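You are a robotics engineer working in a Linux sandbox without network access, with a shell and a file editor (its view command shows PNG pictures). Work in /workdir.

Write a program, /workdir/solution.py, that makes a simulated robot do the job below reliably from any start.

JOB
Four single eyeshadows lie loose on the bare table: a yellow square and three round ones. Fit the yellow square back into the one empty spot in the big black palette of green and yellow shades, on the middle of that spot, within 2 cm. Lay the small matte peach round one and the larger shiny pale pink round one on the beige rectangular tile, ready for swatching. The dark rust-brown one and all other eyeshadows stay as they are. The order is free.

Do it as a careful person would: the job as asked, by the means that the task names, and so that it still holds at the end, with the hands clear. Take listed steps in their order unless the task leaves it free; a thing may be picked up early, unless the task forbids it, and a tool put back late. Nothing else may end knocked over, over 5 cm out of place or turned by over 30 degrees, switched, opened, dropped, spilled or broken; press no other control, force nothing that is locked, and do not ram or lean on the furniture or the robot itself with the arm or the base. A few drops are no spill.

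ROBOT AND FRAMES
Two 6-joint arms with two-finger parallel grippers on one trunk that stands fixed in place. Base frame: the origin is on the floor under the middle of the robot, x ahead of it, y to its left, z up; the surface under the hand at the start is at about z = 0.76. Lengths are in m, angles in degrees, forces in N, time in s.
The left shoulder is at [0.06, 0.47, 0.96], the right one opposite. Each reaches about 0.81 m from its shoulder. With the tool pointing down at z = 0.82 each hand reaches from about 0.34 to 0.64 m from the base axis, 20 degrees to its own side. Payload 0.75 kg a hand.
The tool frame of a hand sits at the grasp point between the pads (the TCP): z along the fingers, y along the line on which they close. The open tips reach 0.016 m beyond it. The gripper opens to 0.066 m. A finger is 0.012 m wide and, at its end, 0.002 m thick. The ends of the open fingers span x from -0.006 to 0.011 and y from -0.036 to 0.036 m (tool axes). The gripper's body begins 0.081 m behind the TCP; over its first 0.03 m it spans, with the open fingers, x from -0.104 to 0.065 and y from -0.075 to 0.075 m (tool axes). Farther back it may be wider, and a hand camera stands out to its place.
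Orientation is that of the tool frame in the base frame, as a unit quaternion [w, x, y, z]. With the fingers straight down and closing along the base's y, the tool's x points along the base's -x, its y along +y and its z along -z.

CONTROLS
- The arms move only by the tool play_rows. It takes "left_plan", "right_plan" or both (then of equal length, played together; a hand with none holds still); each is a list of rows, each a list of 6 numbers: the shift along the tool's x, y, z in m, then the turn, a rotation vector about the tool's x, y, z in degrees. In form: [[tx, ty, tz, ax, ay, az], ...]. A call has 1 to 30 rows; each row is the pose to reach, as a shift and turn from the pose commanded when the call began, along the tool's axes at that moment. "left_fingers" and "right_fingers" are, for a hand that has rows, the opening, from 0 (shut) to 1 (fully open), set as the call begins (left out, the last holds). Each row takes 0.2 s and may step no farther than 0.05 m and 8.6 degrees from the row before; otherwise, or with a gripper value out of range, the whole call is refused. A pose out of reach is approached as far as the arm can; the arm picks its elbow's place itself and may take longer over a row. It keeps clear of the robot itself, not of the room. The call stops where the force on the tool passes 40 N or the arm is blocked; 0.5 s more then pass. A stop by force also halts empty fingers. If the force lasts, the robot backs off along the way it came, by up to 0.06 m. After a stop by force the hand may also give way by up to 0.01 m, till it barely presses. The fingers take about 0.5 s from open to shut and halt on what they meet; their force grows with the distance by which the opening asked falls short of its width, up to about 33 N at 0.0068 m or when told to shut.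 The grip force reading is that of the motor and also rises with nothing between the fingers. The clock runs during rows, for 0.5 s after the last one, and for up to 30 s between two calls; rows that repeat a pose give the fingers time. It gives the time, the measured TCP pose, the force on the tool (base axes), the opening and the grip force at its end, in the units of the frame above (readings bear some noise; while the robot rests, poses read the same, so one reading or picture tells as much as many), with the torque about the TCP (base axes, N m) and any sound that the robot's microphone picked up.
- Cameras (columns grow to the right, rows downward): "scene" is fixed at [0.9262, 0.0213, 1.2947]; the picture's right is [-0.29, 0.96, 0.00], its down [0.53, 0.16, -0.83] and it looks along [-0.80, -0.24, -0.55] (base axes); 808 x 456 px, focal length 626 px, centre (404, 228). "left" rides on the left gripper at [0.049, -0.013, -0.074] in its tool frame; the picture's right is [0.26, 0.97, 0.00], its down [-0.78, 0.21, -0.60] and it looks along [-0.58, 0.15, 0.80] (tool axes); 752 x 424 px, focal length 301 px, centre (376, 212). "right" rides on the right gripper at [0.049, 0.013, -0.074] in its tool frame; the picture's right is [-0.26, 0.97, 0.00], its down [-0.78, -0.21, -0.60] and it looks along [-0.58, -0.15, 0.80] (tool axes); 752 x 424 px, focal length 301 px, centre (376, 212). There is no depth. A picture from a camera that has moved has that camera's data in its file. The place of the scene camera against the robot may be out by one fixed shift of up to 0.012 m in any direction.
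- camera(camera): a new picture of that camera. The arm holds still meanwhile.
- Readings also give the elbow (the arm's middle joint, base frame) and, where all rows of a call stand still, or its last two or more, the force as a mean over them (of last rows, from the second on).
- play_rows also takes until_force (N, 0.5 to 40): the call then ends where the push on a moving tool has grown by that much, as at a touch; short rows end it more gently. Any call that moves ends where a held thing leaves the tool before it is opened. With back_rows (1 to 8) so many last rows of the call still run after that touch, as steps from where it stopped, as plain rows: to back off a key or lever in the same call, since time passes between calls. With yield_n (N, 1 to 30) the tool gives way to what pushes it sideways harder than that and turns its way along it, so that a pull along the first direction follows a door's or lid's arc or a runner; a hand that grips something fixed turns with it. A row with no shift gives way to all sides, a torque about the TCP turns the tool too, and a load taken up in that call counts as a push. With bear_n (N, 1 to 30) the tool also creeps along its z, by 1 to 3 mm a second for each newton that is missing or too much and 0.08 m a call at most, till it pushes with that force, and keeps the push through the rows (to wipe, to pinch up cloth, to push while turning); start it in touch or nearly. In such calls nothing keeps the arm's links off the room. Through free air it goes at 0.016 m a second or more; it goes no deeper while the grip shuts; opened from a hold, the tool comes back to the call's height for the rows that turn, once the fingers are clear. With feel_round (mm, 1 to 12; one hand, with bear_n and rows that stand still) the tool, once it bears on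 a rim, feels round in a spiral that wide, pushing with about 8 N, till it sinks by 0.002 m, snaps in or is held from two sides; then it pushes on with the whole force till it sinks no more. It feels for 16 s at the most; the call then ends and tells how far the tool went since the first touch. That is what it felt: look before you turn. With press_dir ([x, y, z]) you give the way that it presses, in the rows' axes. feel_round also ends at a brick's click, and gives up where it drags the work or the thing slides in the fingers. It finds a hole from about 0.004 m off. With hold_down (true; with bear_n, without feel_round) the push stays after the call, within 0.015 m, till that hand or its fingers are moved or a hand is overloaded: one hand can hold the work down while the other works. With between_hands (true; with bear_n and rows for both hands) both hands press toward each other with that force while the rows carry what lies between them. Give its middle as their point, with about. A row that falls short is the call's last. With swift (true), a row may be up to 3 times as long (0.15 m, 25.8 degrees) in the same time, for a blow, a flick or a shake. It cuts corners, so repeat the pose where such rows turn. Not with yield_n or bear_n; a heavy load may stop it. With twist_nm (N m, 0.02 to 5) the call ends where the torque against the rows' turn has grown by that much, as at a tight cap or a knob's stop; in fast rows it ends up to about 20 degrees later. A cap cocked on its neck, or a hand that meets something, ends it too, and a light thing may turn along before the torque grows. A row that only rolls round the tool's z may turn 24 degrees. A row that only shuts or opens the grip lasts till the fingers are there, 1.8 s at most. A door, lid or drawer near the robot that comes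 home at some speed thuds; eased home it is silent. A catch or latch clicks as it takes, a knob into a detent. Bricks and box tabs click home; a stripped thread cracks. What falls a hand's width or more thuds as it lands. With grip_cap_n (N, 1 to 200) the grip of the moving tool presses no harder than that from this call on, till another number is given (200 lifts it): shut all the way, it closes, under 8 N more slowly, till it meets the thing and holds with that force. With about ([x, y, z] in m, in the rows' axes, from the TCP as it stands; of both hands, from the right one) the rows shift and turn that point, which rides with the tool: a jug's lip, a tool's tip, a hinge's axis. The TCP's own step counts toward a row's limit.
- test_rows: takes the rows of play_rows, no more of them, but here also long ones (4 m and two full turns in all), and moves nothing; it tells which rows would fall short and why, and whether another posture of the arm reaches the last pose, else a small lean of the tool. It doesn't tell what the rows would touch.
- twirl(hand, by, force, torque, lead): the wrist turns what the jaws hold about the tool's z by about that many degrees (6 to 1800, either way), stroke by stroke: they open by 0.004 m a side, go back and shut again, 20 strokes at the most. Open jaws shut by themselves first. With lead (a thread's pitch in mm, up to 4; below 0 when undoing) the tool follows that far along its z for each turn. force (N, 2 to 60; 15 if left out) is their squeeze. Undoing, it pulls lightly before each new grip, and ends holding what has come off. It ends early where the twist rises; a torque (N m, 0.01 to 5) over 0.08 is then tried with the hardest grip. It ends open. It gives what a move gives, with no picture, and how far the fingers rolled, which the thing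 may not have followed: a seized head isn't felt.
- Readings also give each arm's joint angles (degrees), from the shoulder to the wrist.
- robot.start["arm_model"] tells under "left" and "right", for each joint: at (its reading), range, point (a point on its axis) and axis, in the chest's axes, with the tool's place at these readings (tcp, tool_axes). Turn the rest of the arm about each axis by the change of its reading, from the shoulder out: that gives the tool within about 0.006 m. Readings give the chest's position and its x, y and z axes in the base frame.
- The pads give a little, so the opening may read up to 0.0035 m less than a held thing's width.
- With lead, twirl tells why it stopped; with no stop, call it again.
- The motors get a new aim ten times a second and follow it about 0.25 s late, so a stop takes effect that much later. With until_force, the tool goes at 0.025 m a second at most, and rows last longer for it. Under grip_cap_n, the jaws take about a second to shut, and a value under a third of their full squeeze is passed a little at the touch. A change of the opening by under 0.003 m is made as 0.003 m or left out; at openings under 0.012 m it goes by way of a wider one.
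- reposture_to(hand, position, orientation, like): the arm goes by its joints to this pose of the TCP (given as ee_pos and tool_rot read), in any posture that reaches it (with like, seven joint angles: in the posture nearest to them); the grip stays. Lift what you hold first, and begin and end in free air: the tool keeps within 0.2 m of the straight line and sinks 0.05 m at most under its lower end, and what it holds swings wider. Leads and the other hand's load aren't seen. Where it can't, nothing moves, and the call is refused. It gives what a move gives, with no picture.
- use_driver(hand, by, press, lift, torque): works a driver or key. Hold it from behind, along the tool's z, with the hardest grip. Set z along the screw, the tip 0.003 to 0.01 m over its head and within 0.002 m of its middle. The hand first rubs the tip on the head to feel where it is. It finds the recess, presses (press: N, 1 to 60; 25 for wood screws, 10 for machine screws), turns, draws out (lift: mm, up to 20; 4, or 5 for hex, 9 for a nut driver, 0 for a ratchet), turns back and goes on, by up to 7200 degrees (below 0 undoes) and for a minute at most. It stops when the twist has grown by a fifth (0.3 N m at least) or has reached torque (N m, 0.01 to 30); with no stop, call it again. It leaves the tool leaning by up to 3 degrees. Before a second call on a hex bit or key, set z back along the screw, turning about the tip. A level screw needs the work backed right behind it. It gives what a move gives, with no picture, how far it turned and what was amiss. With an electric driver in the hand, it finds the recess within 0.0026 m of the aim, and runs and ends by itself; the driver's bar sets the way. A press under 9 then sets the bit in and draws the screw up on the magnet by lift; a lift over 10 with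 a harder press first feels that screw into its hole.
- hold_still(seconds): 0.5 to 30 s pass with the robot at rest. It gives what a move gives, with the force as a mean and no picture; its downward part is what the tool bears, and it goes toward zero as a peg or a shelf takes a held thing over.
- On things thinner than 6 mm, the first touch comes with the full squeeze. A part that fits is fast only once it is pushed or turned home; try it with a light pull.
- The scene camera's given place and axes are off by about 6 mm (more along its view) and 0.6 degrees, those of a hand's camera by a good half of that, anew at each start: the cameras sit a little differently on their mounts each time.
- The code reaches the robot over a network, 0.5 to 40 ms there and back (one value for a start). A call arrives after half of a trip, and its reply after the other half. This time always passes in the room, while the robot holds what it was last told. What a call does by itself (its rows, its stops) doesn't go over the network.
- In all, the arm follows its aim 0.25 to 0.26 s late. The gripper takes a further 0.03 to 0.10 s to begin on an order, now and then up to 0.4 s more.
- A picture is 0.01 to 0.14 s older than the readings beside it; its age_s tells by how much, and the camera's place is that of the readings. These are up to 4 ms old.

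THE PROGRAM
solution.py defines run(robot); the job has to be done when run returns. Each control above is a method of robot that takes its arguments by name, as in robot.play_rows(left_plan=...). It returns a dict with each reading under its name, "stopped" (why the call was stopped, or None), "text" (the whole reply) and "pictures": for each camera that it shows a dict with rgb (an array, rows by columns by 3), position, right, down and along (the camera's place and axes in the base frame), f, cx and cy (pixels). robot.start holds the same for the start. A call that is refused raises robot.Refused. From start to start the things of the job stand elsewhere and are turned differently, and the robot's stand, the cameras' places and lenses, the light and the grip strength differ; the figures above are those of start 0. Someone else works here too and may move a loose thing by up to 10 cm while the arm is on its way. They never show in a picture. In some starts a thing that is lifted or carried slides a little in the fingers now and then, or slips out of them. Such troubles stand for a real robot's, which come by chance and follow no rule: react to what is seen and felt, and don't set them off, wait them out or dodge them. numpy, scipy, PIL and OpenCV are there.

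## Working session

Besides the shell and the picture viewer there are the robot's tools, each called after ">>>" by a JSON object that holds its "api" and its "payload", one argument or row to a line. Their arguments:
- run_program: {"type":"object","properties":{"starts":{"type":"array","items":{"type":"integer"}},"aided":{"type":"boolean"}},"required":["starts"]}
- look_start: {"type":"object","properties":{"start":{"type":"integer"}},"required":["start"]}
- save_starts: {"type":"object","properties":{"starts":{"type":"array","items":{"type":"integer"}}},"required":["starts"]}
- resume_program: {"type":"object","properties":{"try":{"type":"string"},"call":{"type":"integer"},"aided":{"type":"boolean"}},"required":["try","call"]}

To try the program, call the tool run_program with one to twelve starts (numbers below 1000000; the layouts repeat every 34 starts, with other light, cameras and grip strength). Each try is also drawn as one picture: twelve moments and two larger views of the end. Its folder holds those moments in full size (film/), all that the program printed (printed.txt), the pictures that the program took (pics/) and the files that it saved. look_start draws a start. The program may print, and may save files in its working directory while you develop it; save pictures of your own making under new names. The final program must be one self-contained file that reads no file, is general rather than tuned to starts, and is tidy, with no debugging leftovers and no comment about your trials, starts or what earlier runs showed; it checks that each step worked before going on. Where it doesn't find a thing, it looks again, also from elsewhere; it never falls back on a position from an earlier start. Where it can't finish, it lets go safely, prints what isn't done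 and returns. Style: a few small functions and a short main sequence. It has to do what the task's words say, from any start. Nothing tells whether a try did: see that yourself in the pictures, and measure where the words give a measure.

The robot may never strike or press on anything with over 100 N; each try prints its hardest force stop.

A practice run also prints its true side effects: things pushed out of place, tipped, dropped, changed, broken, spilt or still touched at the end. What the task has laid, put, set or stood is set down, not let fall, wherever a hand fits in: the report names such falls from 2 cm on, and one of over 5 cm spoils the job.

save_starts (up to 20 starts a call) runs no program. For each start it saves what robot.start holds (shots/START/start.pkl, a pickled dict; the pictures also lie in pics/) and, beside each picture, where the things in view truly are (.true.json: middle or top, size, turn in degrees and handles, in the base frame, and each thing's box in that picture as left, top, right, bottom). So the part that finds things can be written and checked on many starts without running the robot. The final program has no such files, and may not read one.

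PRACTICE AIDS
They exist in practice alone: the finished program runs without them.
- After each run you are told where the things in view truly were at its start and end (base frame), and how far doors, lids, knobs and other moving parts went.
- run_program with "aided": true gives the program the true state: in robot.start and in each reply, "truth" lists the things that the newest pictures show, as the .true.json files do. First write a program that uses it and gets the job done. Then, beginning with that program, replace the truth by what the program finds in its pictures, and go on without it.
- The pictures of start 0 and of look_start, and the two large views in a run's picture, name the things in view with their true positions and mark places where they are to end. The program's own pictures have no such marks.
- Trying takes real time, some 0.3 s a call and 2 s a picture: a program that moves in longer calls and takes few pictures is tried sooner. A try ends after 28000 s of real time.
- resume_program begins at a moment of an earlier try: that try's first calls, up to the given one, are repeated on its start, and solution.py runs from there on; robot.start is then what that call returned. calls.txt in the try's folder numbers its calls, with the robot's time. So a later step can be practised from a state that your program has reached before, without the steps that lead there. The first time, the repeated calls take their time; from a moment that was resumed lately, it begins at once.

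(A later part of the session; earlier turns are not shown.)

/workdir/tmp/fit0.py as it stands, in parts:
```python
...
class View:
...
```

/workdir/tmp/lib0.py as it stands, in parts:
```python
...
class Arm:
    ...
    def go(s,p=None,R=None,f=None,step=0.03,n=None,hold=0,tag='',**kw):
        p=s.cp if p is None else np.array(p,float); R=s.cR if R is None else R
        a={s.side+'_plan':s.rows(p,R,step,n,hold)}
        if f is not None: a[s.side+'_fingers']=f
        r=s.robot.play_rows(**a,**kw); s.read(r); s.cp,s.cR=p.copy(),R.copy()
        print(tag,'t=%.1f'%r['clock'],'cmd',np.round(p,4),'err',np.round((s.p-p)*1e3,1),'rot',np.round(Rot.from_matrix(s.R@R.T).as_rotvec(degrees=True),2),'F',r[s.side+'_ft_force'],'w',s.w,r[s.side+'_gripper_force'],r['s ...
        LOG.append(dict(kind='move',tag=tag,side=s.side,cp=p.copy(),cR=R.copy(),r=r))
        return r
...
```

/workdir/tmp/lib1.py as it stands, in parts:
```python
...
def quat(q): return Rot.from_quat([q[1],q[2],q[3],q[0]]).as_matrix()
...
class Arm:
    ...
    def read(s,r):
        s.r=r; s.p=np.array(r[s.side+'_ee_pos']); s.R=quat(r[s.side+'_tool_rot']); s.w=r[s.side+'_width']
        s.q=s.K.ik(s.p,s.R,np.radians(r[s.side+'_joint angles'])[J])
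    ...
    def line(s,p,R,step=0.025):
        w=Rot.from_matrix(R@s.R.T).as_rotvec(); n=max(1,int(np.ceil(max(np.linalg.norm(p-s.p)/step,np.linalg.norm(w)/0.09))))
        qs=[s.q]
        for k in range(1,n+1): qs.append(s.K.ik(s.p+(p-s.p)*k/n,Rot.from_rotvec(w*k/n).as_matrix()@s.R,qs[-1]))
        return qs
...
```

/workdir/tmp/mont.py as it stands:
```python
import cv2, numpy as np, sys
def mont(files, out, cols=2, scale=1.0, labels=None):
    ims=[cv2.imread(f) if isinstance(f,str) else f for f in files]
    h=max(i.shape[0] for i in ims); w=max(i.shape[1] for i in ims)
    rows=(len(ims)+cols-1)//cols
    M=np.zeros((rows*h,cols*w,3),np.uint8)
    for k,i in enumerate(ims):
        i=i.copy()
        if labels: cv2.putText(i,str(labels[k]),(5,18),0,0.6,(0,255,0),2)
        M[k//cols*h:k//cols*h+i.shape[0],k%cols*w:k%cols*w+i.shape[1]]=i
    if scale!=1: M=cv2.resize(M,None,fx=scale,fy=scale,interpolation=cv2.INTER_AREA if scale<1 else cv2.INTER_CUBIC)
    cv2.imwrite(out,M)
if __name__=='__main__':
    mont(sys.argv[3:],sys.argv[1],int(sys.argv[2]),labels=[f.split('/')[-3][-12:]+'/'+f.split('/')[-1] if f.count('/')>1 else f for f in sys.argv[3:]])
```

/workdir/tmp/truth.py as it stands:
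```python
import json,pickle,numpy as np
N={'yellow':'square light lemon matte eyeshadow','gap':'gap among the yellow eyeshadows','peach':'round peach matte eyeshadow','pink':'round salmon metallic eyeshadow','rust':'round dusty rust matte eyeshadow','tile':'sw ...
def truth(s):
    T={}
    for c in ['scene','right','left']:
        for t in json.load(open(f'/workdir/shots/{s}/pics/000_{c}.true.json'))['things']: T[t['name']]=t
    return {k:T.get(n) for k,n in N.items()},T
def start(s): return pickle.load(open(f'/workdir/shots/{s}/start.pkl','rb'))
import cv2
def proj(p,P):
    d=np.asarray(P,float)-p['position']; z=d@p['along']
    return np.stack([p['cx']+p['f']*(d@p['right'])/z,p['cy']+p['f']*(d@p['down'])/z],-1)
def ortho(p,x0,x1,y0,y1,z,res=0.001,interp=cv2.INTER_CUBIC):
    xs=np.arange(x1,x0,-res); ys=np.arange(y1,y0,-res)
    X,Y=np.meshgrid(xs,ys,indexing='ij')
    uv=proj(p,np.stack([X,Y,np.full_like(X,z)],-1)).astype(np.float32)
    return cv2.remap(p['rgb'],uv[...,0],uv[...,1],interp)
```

View /workdir/tmp/a.png

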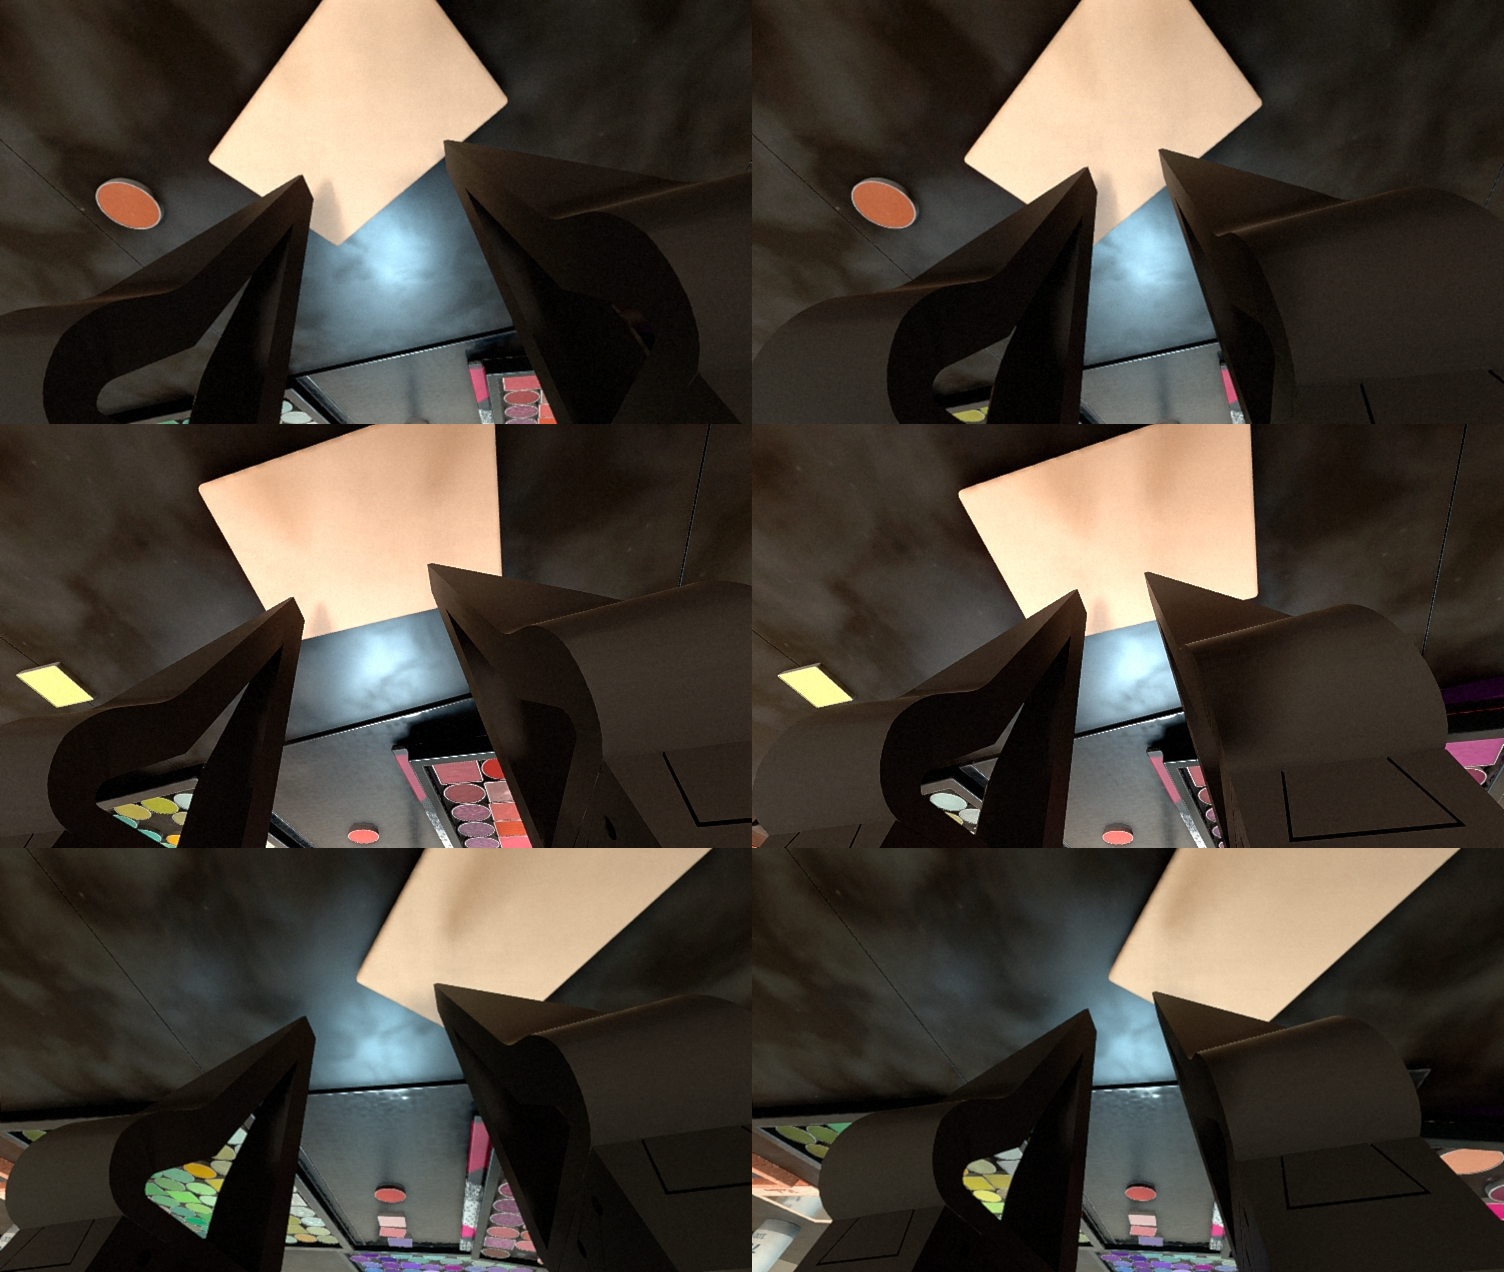

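```bash
cd /workdir; python3 - <<'E'
import sys; sys.path.insert(0,'/workdir/tmp')
from fit0 import *
from truth import start
from lib1 import quat
from mont import mont
np.set_printoptions(precision=2,suppress=True,linewidth=200)
for s in range(6):
    d=start(s); o=[]
    for side in('right','left'):
        v=View(d['pictures'][side]); R=quat(d[side+'_tool_rot']); o+=[R.T@(v.t-d[side+'_ee_pos'])*1e3, Rot.from_matrix(R.T@v.R).as_rotvec(degrees=True)]
    print(s,*o)
ims=[]
for s in (1,2):
  L=pickle.load(open(f'runs/004_start{s}/log.pkl','rb'))
  for e in L:
    if e['kind']=='pic' and e['tag']=='tile':
        print(e['w']); a=e['r']['pictures']['right']['rgb'][120:240,270:490,::-1]; a=((a/255.)**0.6*255).astype(np.uint8)
        a=cv2.resize(a,None,fx=4,fy=4,interpolation=cv2.INTER_NEAREST)
        for x in range(0,220,20): cv2.putText(a,str(270+x),(x*4,12),0,.4,(0,255,0)); cv2.line(a,(x*4,0),(x*4,480),(0,120,0))
        for y in range(0,120,20): cv2.putText(a,str(120+y),(0,y*4),0,.4,(0,255,0)); cv2.line(a,(0,y*4),(880,y*4),(0,120,0))
        ims.append(a)
mont(ims,'tmp/a.png',2)
E
```

```text
0 [ 47.87  13.25 -74.24] [-25.64 -33.46 100.8 ] [ 48.89 -13.3  -74.57] [-31.   -23.98  72.41]
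1 [ 47.82  12.45 -74.49] [-25.77 -33.24 100.86] [ 49.2  -12.4  -75.01] [-31.14 -23.92  72.47]
2 [ 48.4   13.7  -74.57] [-25.7  -33.35 100.73] [ 48.9  -13.35 -74.71] [-31.23 -24.02  72.44]
3 [ 48.7   13.35 -74.19] [-25.61 -33.48 100.71] [ 48.47 -13.2  -74.38] [-31.14 -24.    72.4 ]
4 [ 49.52  12.7  -74.4 ] [-25.75 -33.44 100.77] [ 47.95 -12.71 -74.63] [-31.16 -24.1   72.42]
5 [ 48.22  12.5  -74.17] [-25.52 -33.31 100.83] [ 49.02 -12.45 -74.64] [-31.08 -23.96  72.46]
0.046
0.0231
0.046
0.023
```

View /workdir/tmp/a.png

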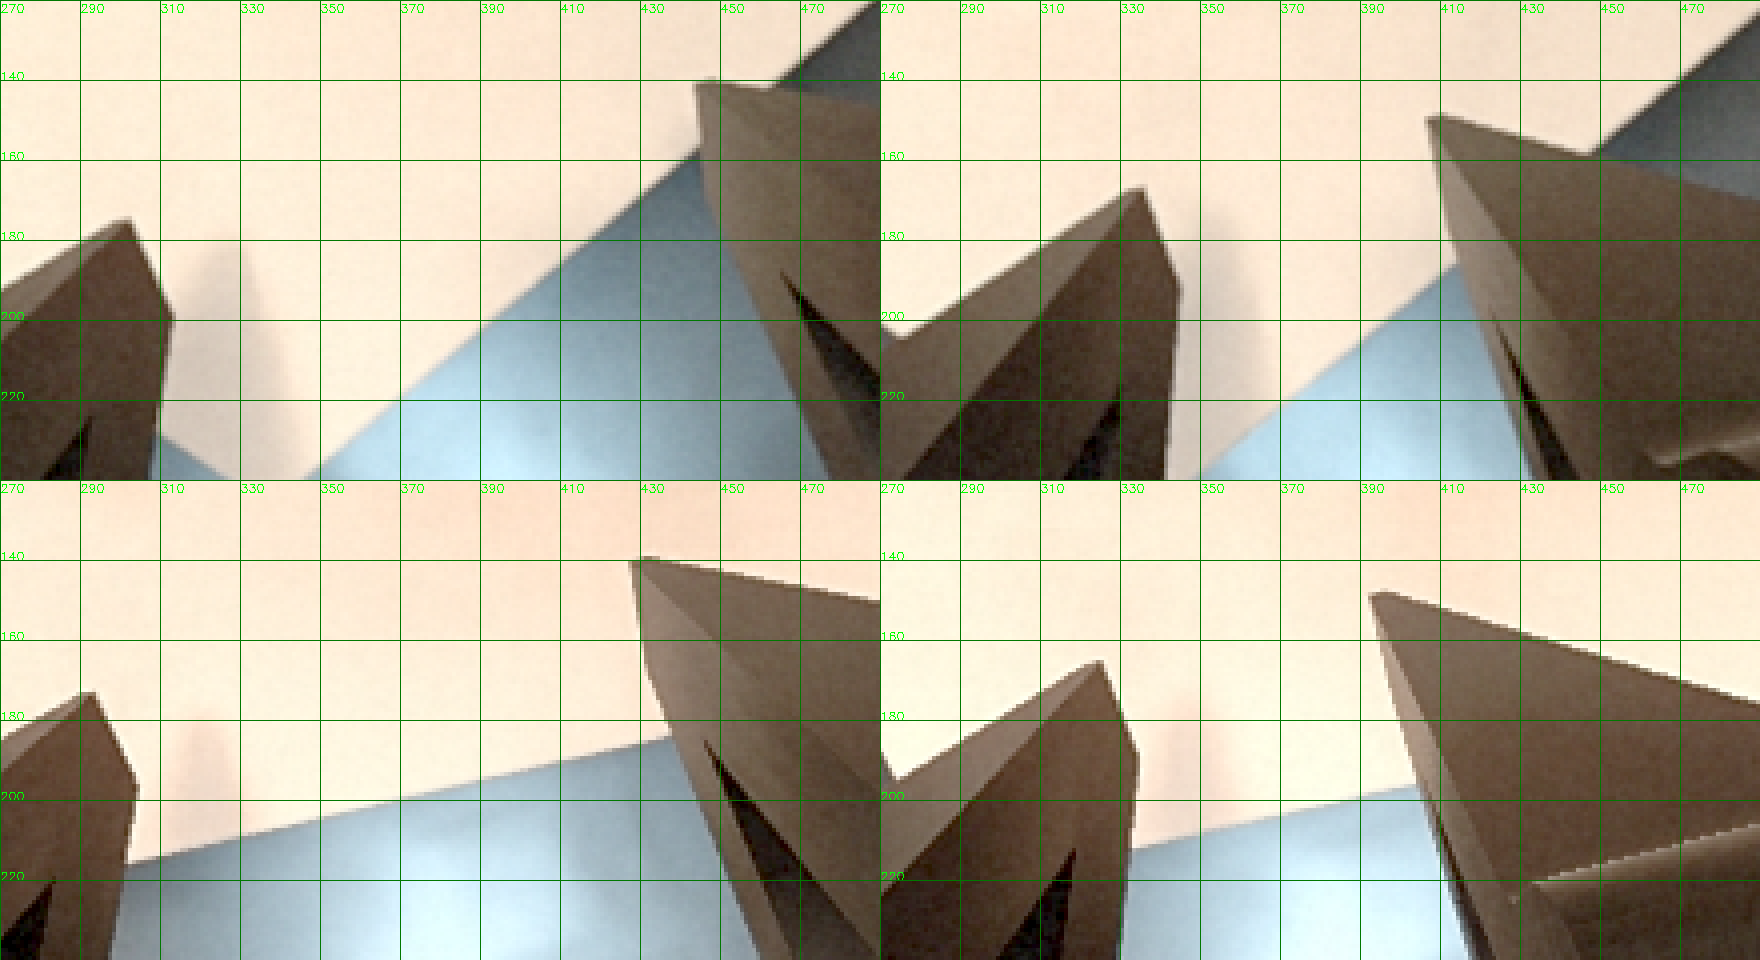

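```bash
cd /workdir; cat > tmp/finger.py <<'E'
import sys; sys.path.insert(0,'/workdir/tmp')
from fit0 import *
from truth import start
from lib1 import quat
from mont import mont
from scipy.ndimage import gaussian_filter
np.set_printoptions(precision=2,suppress=True,linewidth=200)
def segs(m,w):
    a,t,k1,k2,k3,k4=m; S=[]
    for sg in(-1,1):
        y=sg*w/2; A=np.array([a,y,.016]); B=np.array([-a,y,.016]); A2=np.array([a,y+sg*t,.016])
        S+=[(A,B,-sg),(B,B+np.array([-k1,sg*k4,-1])*.035,-sg),(A2,A2+np.array([k2,sg*k3,-1])*.018,sg)]
    return S
def pr(P,t,R,f=301.3): d=(P-t)@R; return np.array([375.5,211.5])+f*d[...,:2]/d[...,2:]
if __name__=='__main__':
  D=[]
  for s in (1,2,3):
    L=pickle.load(open(f'runs/004_start{s}/log.pkl','rb'))
    for e in L:
        if e['kind']=='pic':
            v=View(e['r']['pictures']['right']); t=e['R'].T@(v.t-e['p']); R=e['R'].T@v.R
            if s==1: print(t*1e3)
            if e['tag'] in('tile','tile_hi','go'): D.append((s-1,v,t,R,e['w']))
  t0=np.mean([d[2] for d in D],0); R0=Rot.from_matrix([d[3] for d in D]).mean().as_matrix(); print(t0,Rot.from_matrix(R0).as_rotvec(degrees=True))
  obs={(0,.046):[(302.3,174.3),(313.5,199.5),(443.5,140.7),(446.3,168)],(0,.023):[(336,166.3),(345.3,192),(406.5,149.5)],(1,.046):[(293.5,173),(304.7,197),(427,140.3),(431.5,167)],(1,.023):[(325.3,165),(335,190),(392,148.7)]}
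  def res(x):
    o=[]
    for (s,w),U in obs.items():
        w=w+x[7]
        P=np.array([[x[0],-w/2,.016],[-x[0],-w/2,.016],[x[0],w/2,.016],[-x[0],w/2,.016]])[:len(U)]
        o+=list((pr(P,t0+x[1+3*s:4+3*s],R0)+.5-U).ravel())
    return o
  o=least_squares(res,np.r_[.005,np.zeros(7)]); print(o.x*1e3,o.fun)
  # edge fit
  m=np.array([o.x[0],.001,.2,.2,.35,0]); off=np.array([o.x[1:4],o.x[4:7],[0.001,-.001,.004]])
  for W in(10,5,3,2,2):
    O=[]
    for s,v,_,_,w in D:
        g=gaussian_filter(np.log(v.g+10),0.8)
        for k,(A,B,sg) in enumerate(segs(m,w)):
            a,b=pr(A,t0+off[s],R0),pr(B,t0+off[s],R0); n=np.array([(b-a)[1],-(b-a)[0]]); n*=sg/np.linalg.norm(n)*(1 if k%3<2 else 1)
            if n[0]*(1 if k in(0,1) else -1 if k in(3,4) else 0)<0 or (k in(2,5) and n[1]>0): n=-n
            for u in np.linspace(.1,.9,8 if k%3==0 else 25):
                oo=np.arange(-W,W+.01,.1); uv=a+(b-a)*u+oo[:,None]*n
                d=np.gradient(map_coordinates(g,[uv[:,1],uv[:,0]],order=3,prefilter=False)); j=d.argmax()
                if d[j]>.012 and 0<j<len(oo)-1: O.append((s,w,k,*uv[j]))
    O=np.array(O)
    def res2(x):
        r=np.zeros(len(O))
        for s in range(3):
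          for w in np.unique(O[:,1]):
            for k,(A,B,sg) in enumerate(segs(x[:6],w)):
                i=(O[:,0]==s)&(O[:,1]==w)&(O[:,2]==k); a,b=pr(A,t0+x[6+3*s:9+3*s],R0),pr(B,t0+x[6+3*s:9+3*s],R0); n=np.array([(b-a)[1],-(b-a)[0]]); n/=np.linalg.norm(n)
                r[i]=(O[i,3:]-a)@n
        return r
    o=least_squares(res2,np.r_[m,off.ravel()],loss='cauchy',f_scale=.5,x_scale='jac'); m=o.x[:6]; off=o.x[6:].reshape(3,3)
    print(len(O),np.median(abs(o.fun)),m*1e3,off.ravel()*1e3)
E
python3 tmp/finger.py
```

```text
[ 47.65  13.   -74.34]
[ 47.8   12.6  -74.14]
[ 47.62  12.69 -74.3 ]
[ 47.79  12.89 -74.3 ]
[ 47.72  12.86 -74.3 ]
[ 47.51  12.67 -74.16]
[ 47.58  12.77 -74.17]
[ 47.55  13.07 -74.27]
[ 47.85  12.45 -74.03]
[ 0.05  0.01 -0.07] [-25.69 -33.37 100.81]
[ 5.   -2.05 -0.4   3.69 -1.4   4.06 -0.49  0.09] [ 0.07  0.19  0.33 -0.55 -0.34 -0.24  0.81  0.7  -0.42  0.16  0.07 -0.21 -0.45 -0.07 -0.1  -0.06  0.17 -0.51  0.07  0.06  0.26  0.39 -0.29  0.24 -0.03 -0.41 -0.08  0.23]
1175 0.19971183441030474 [  4.87   1.72 347.05 202.52 450.07  99.72] [-2.05 -0.31  3.85 -1.45  4.09 -0.57  0.73  1.17  0.55]
1114 0.18056308188312178 [  4.82   1.88 350.44 221.69 414.95 101.66] [-1.97 -0.29  3.75 -1.39  4.1  -0.61  0.73  1.27 -0.44]
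1055 0.17790245750452124 [  4.83   1.85 350.96 221.04 416.6  101.87] [-1.98 -0.29  3.77 -1.39  4.1  -0.62  0.66  1.29 -0.8 ]
1040 0.15125154607209257 [  4.84   1.83 350.26 220.41 417.65 101.44] [-1.99 -0.29  3.79 -1.4   4.1  -0.62  0.61  1.3  -1.25]
1040 0.18772326337205192 [  4.84   1.82 350.37 220.07 418.42 101.49] [-1.99 -0.29  3.79 -1.4   4.1  -0.62  0.61  1.3  -1.35]
```

```bash
cd /workdir; python3 - <<'E'
import sys; sys.path.insert(0,'/workdir/tmp')
from truth import *
from fit0 import View
np.set_printoptions(precision=3,suppress=True,linewidth=200)
SH={'L':np.array([.06,.47]),'R':np.array([.06,-.47])}
sizes=set()
for s in range(34):
    T,A=truth(s); o=f'{s:2d} '
    for k,t in T.items():
        if t: sizes.add((k,tuple(t['size'])))
    t=np.array(T['tile']['centre'][:2])
    for n in('peach','pink'):
        p=np.array(T[n]['centre'][:2])
        o+=n+' '+' '.join(f"{k}:{np.linalg.norm(p-v):.3f}/{np.linalg.norm(t-v):.3f}" for k,v in SH.items() if n=='peach' or k=='R')+' | '
    best=min(max(np.linalg.norm(np.array(T['peach']['centre'][:2])-v),np.linalg.norm(t-v)-.01) for v in SH.values())
    if best>0.565: print(o,'best %.3f lean %.0f'%(best,np.degrees(np.arcsin(max(0,best-.57)/.216))))
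print(sizes)
E
python3 tmp/mont.py tmp/a.png 2 shots/{11,34,22,29}/pics/000_scene.png
```

```text
 1 peach L:0.592/0.623 R:0.643/0.446 | pink R:0.356/0.446 |  best 0.613 lean 12
 7 peach L:0.594/0.640 R:0.599/0.442 | pink R:0.504/0.442 |  best 0.599 lean 8
 8 peach L:0.635/0.762 R:0.574/0.415 | pink R:0.404/0.415 |  best 0.574 lean 1
12 peach L:0.514/0.678 R:0.641/0.454 | pink R:0.334/0.454 |  best 0.641 lean 19
14 peach L:0.579/0.590 R:0.637/0.533 | pink R:0.470/0.533 |  best 0.580 lean 3
18 peach L:0.570/0.635 R:0.607/0.440 | pink R:0.334/0.440 |  best 0.607 lean 10
20 peach L:0.610/0.625 R:0.622/0.429 | pink R:0.404/0.429 |  best 0.615 lean 12
21 peach L:0.505/0.602 R:0.529/0.583 | pink R:0.340/0.583 |  best 0.573 lean 1
22 peach L:0.571/0.675 R:0.678/0.437 | pink R:0.383/0.437 |  best 0.665 lean 26
23 peach L:0.576/0.595 R:0.651/0.488 | pink R:0.314/0.488 |  best 0.585 lean 4
24 peach L:0.492/0.694 R:0.589/0.498 | pink R:0.388/0.498 |  best 0.589 lean 5
25 peach L:0.494/0.659 R:0.624/0.432 | pink R:0.366/0.432 |  best 0.624 lean 14
26 peach L:0.652/0.638 R:0.569/0.408 | pink R:0.398/0.408 |  best 0.569 lean 0
31 peach L:0.573/0.676 R:0.654/0.455 | pink R:0.323/0.455 |  best 0.654 lean 23
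{('gap', (0.03, 0.027)), ('yellow', (0.026, 0.026, 0.004)), ('rust', (0.026, 0.026, 0.004)), ('tile', (0.07, 0.1, 0.007)), ('pink', (0.026, 0.026, 0.004)), ('peach', (0.026, 0.026, 0.004))}
```

View /workdir/tmp/a.png

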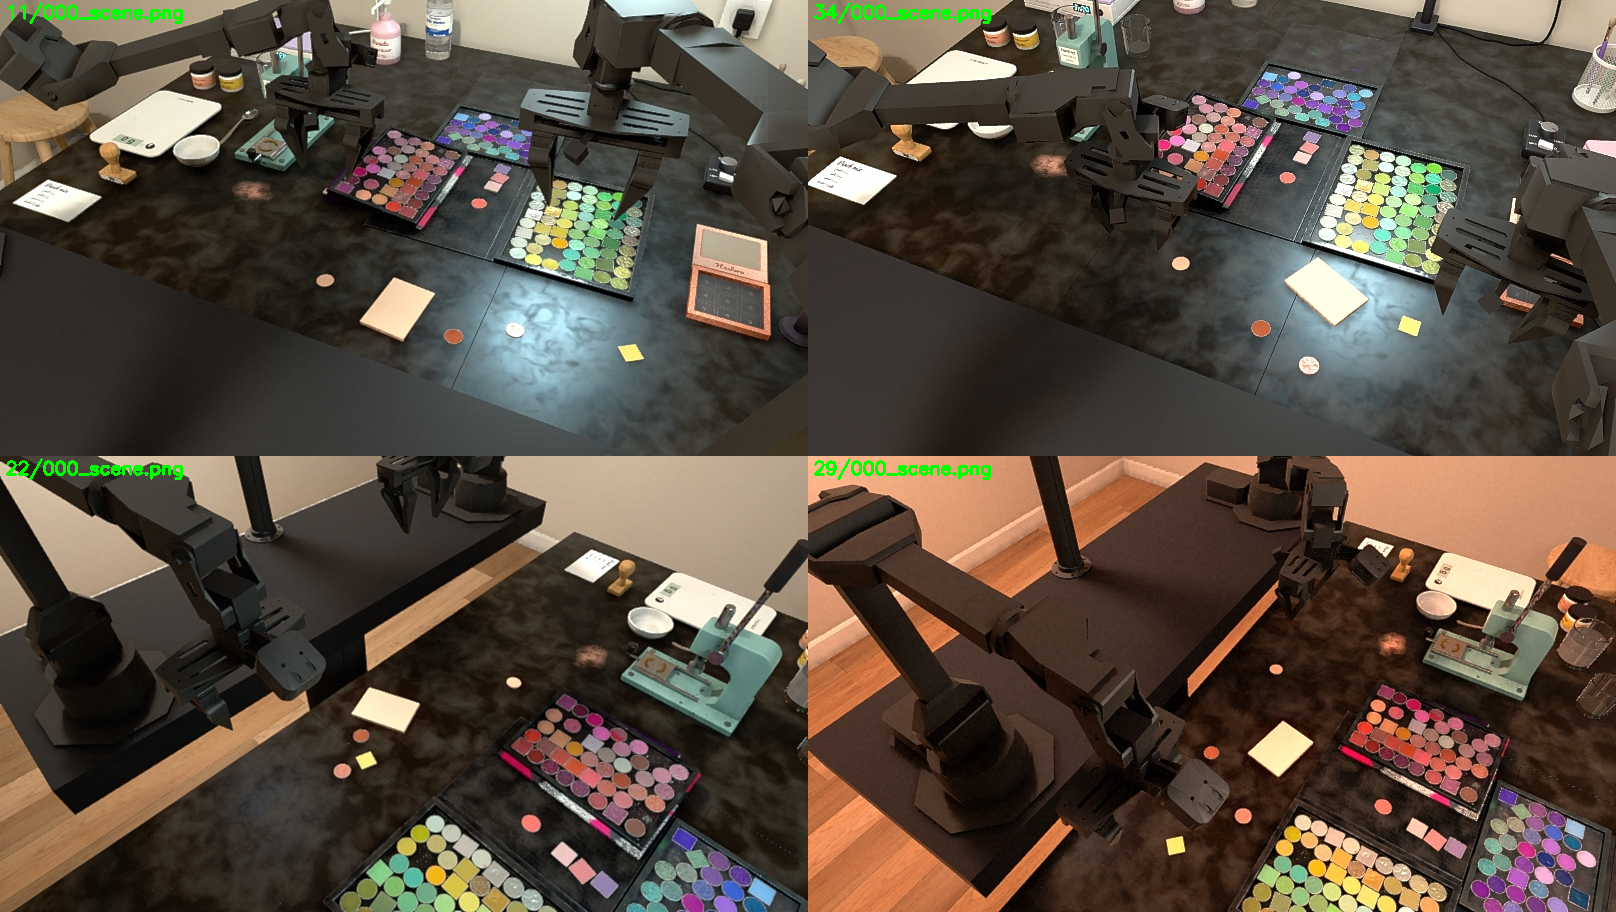

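```bash
cd /workdir; cat > tmp/col.py <<'E'
import sys; sys.path.insert(0,'/workdir/tmp')
from truth import *
import matplotlib; matplotlib.use('Agg')
E
python3 -c "import matplotlib" ; python3 - <<'E'
import sys; sys.path.insert(0,'/workdir/tmp')
from truth import *
np.set_printoptions(precision=2,suppress=True,linewidth=200)
rows=[];C={}
for s in range(40):
    d=start(s); row=[]
    for c in('scene','right','left'):
        T={t['name']:t for t in json.load(open(f'shots/{s}/pics/000_{c}.true.json'))['things']}
        for k in('yellow','peach','pink','rust','tile'):
            t=T.get(N[k]); im=np.zeros((24,24,3),np.uint8)
            if t and 'box' in t:
                l,u,r,b=t['box']
                if r-l>8 and b-u>8:
                    im=cv2.resize(d['pictures'][c]['rgb'][max(u-2,0):b+2,max(l-2,0):r+2],(24,24),interpolation=cv2.INTER_AREA)
                    m=im[9:15,9:15].reshape(-1,3).mean(0)
                    if m[0]>80: C.setdefault((c!='scene',k),[]).append(m)
            row.append(im)
    rows.append(np.vstack(row))
cv2.imwrite('tmp/a.png',cv2.resize(np.hstack(rows)[...,::-1],None,fx=2,fy=2))
for k,v in sorted(C.items()):
    v=np.array(v); q=lambda a:np.percentile(a,[0,5,50,95,100])
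    print(k,len(v),'R',q(v[:,0]).round(),'G/R',q(v[:,1]/v[:,0]),'B/R',q(v[:,2]/v[:,0]))
E
```

```text
(False, 'peach') 40 R [173. 204. 240. 255. 255.] G/R [0.64 0.74 0.78 0.91 0.98] B/R [0.45 0.58 0.63 0.74 0.89]
(False, 'pink') 40 R [186. 191. 221. 251. 254.] G/R [0.56 0.63 0.65 0.91 0.99] B/R [0.42 0.52 0.55 0.86 0.98]
(False, 'rust') 33 R [135. 158. 190. 220. 238.] G/R [0.5  0.51 0.53 0.55 0.57] B/R [0.28 0.31 0.33 0.36 0.37]
(False, 'tile') 40 R [187. 205. 250. 255. 255.] G/R [0.81 0.82 0.87 1.   1.04] B/R [0.65 0.67 0.72 0.92 1.  ]
(False, 'yellow') 40 R [203. 219. 252. 255. 255.] G/R [0.89 0.9  0.95 1.01 1.04] B/R [0.44 0.46 0.52 0.66 0.83]
(True, 'peach') 44 R [215. 221. 251. 255. 255.] G/R [0.75 0.82 0.95 1.01 1.04] B/R [0.61 0.67 0.81 0.96 1.  ]
(True, 'pink') 51 R [183. 203. 244. 253. 254.] G/R [0.63 0.65 0.79 0.94 0.99] B/R [0.51 0.54 0.69 0.86 0.93]
(True, 'rust') 44 R [162. 179. 226. 255. 255.] G/R [0.5  0.52 0.55 0.59 0.65] B/R [0.3  0.32 0.36 0.41 0.46]
(True, 'tile') 64 R [137. 190. 246. 255. 255.] G/R [0.81 0.85 0.99 1.01 1.07] B/R [0.67 0.72 0.88 1.   1.02]
(True, 'yellow') 40 R [167. 211. 253. 255. 255.] G/R [0.9  0.91 0.99 1.02 1.02] B/R [0.48 0.5  0.61 0.86 0.88]Traceback (most recent call last):
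  File "<string>", line 1, in <module>
    import matplotlib
ModuleNotFoundError: No module named 'matplotlib'
```

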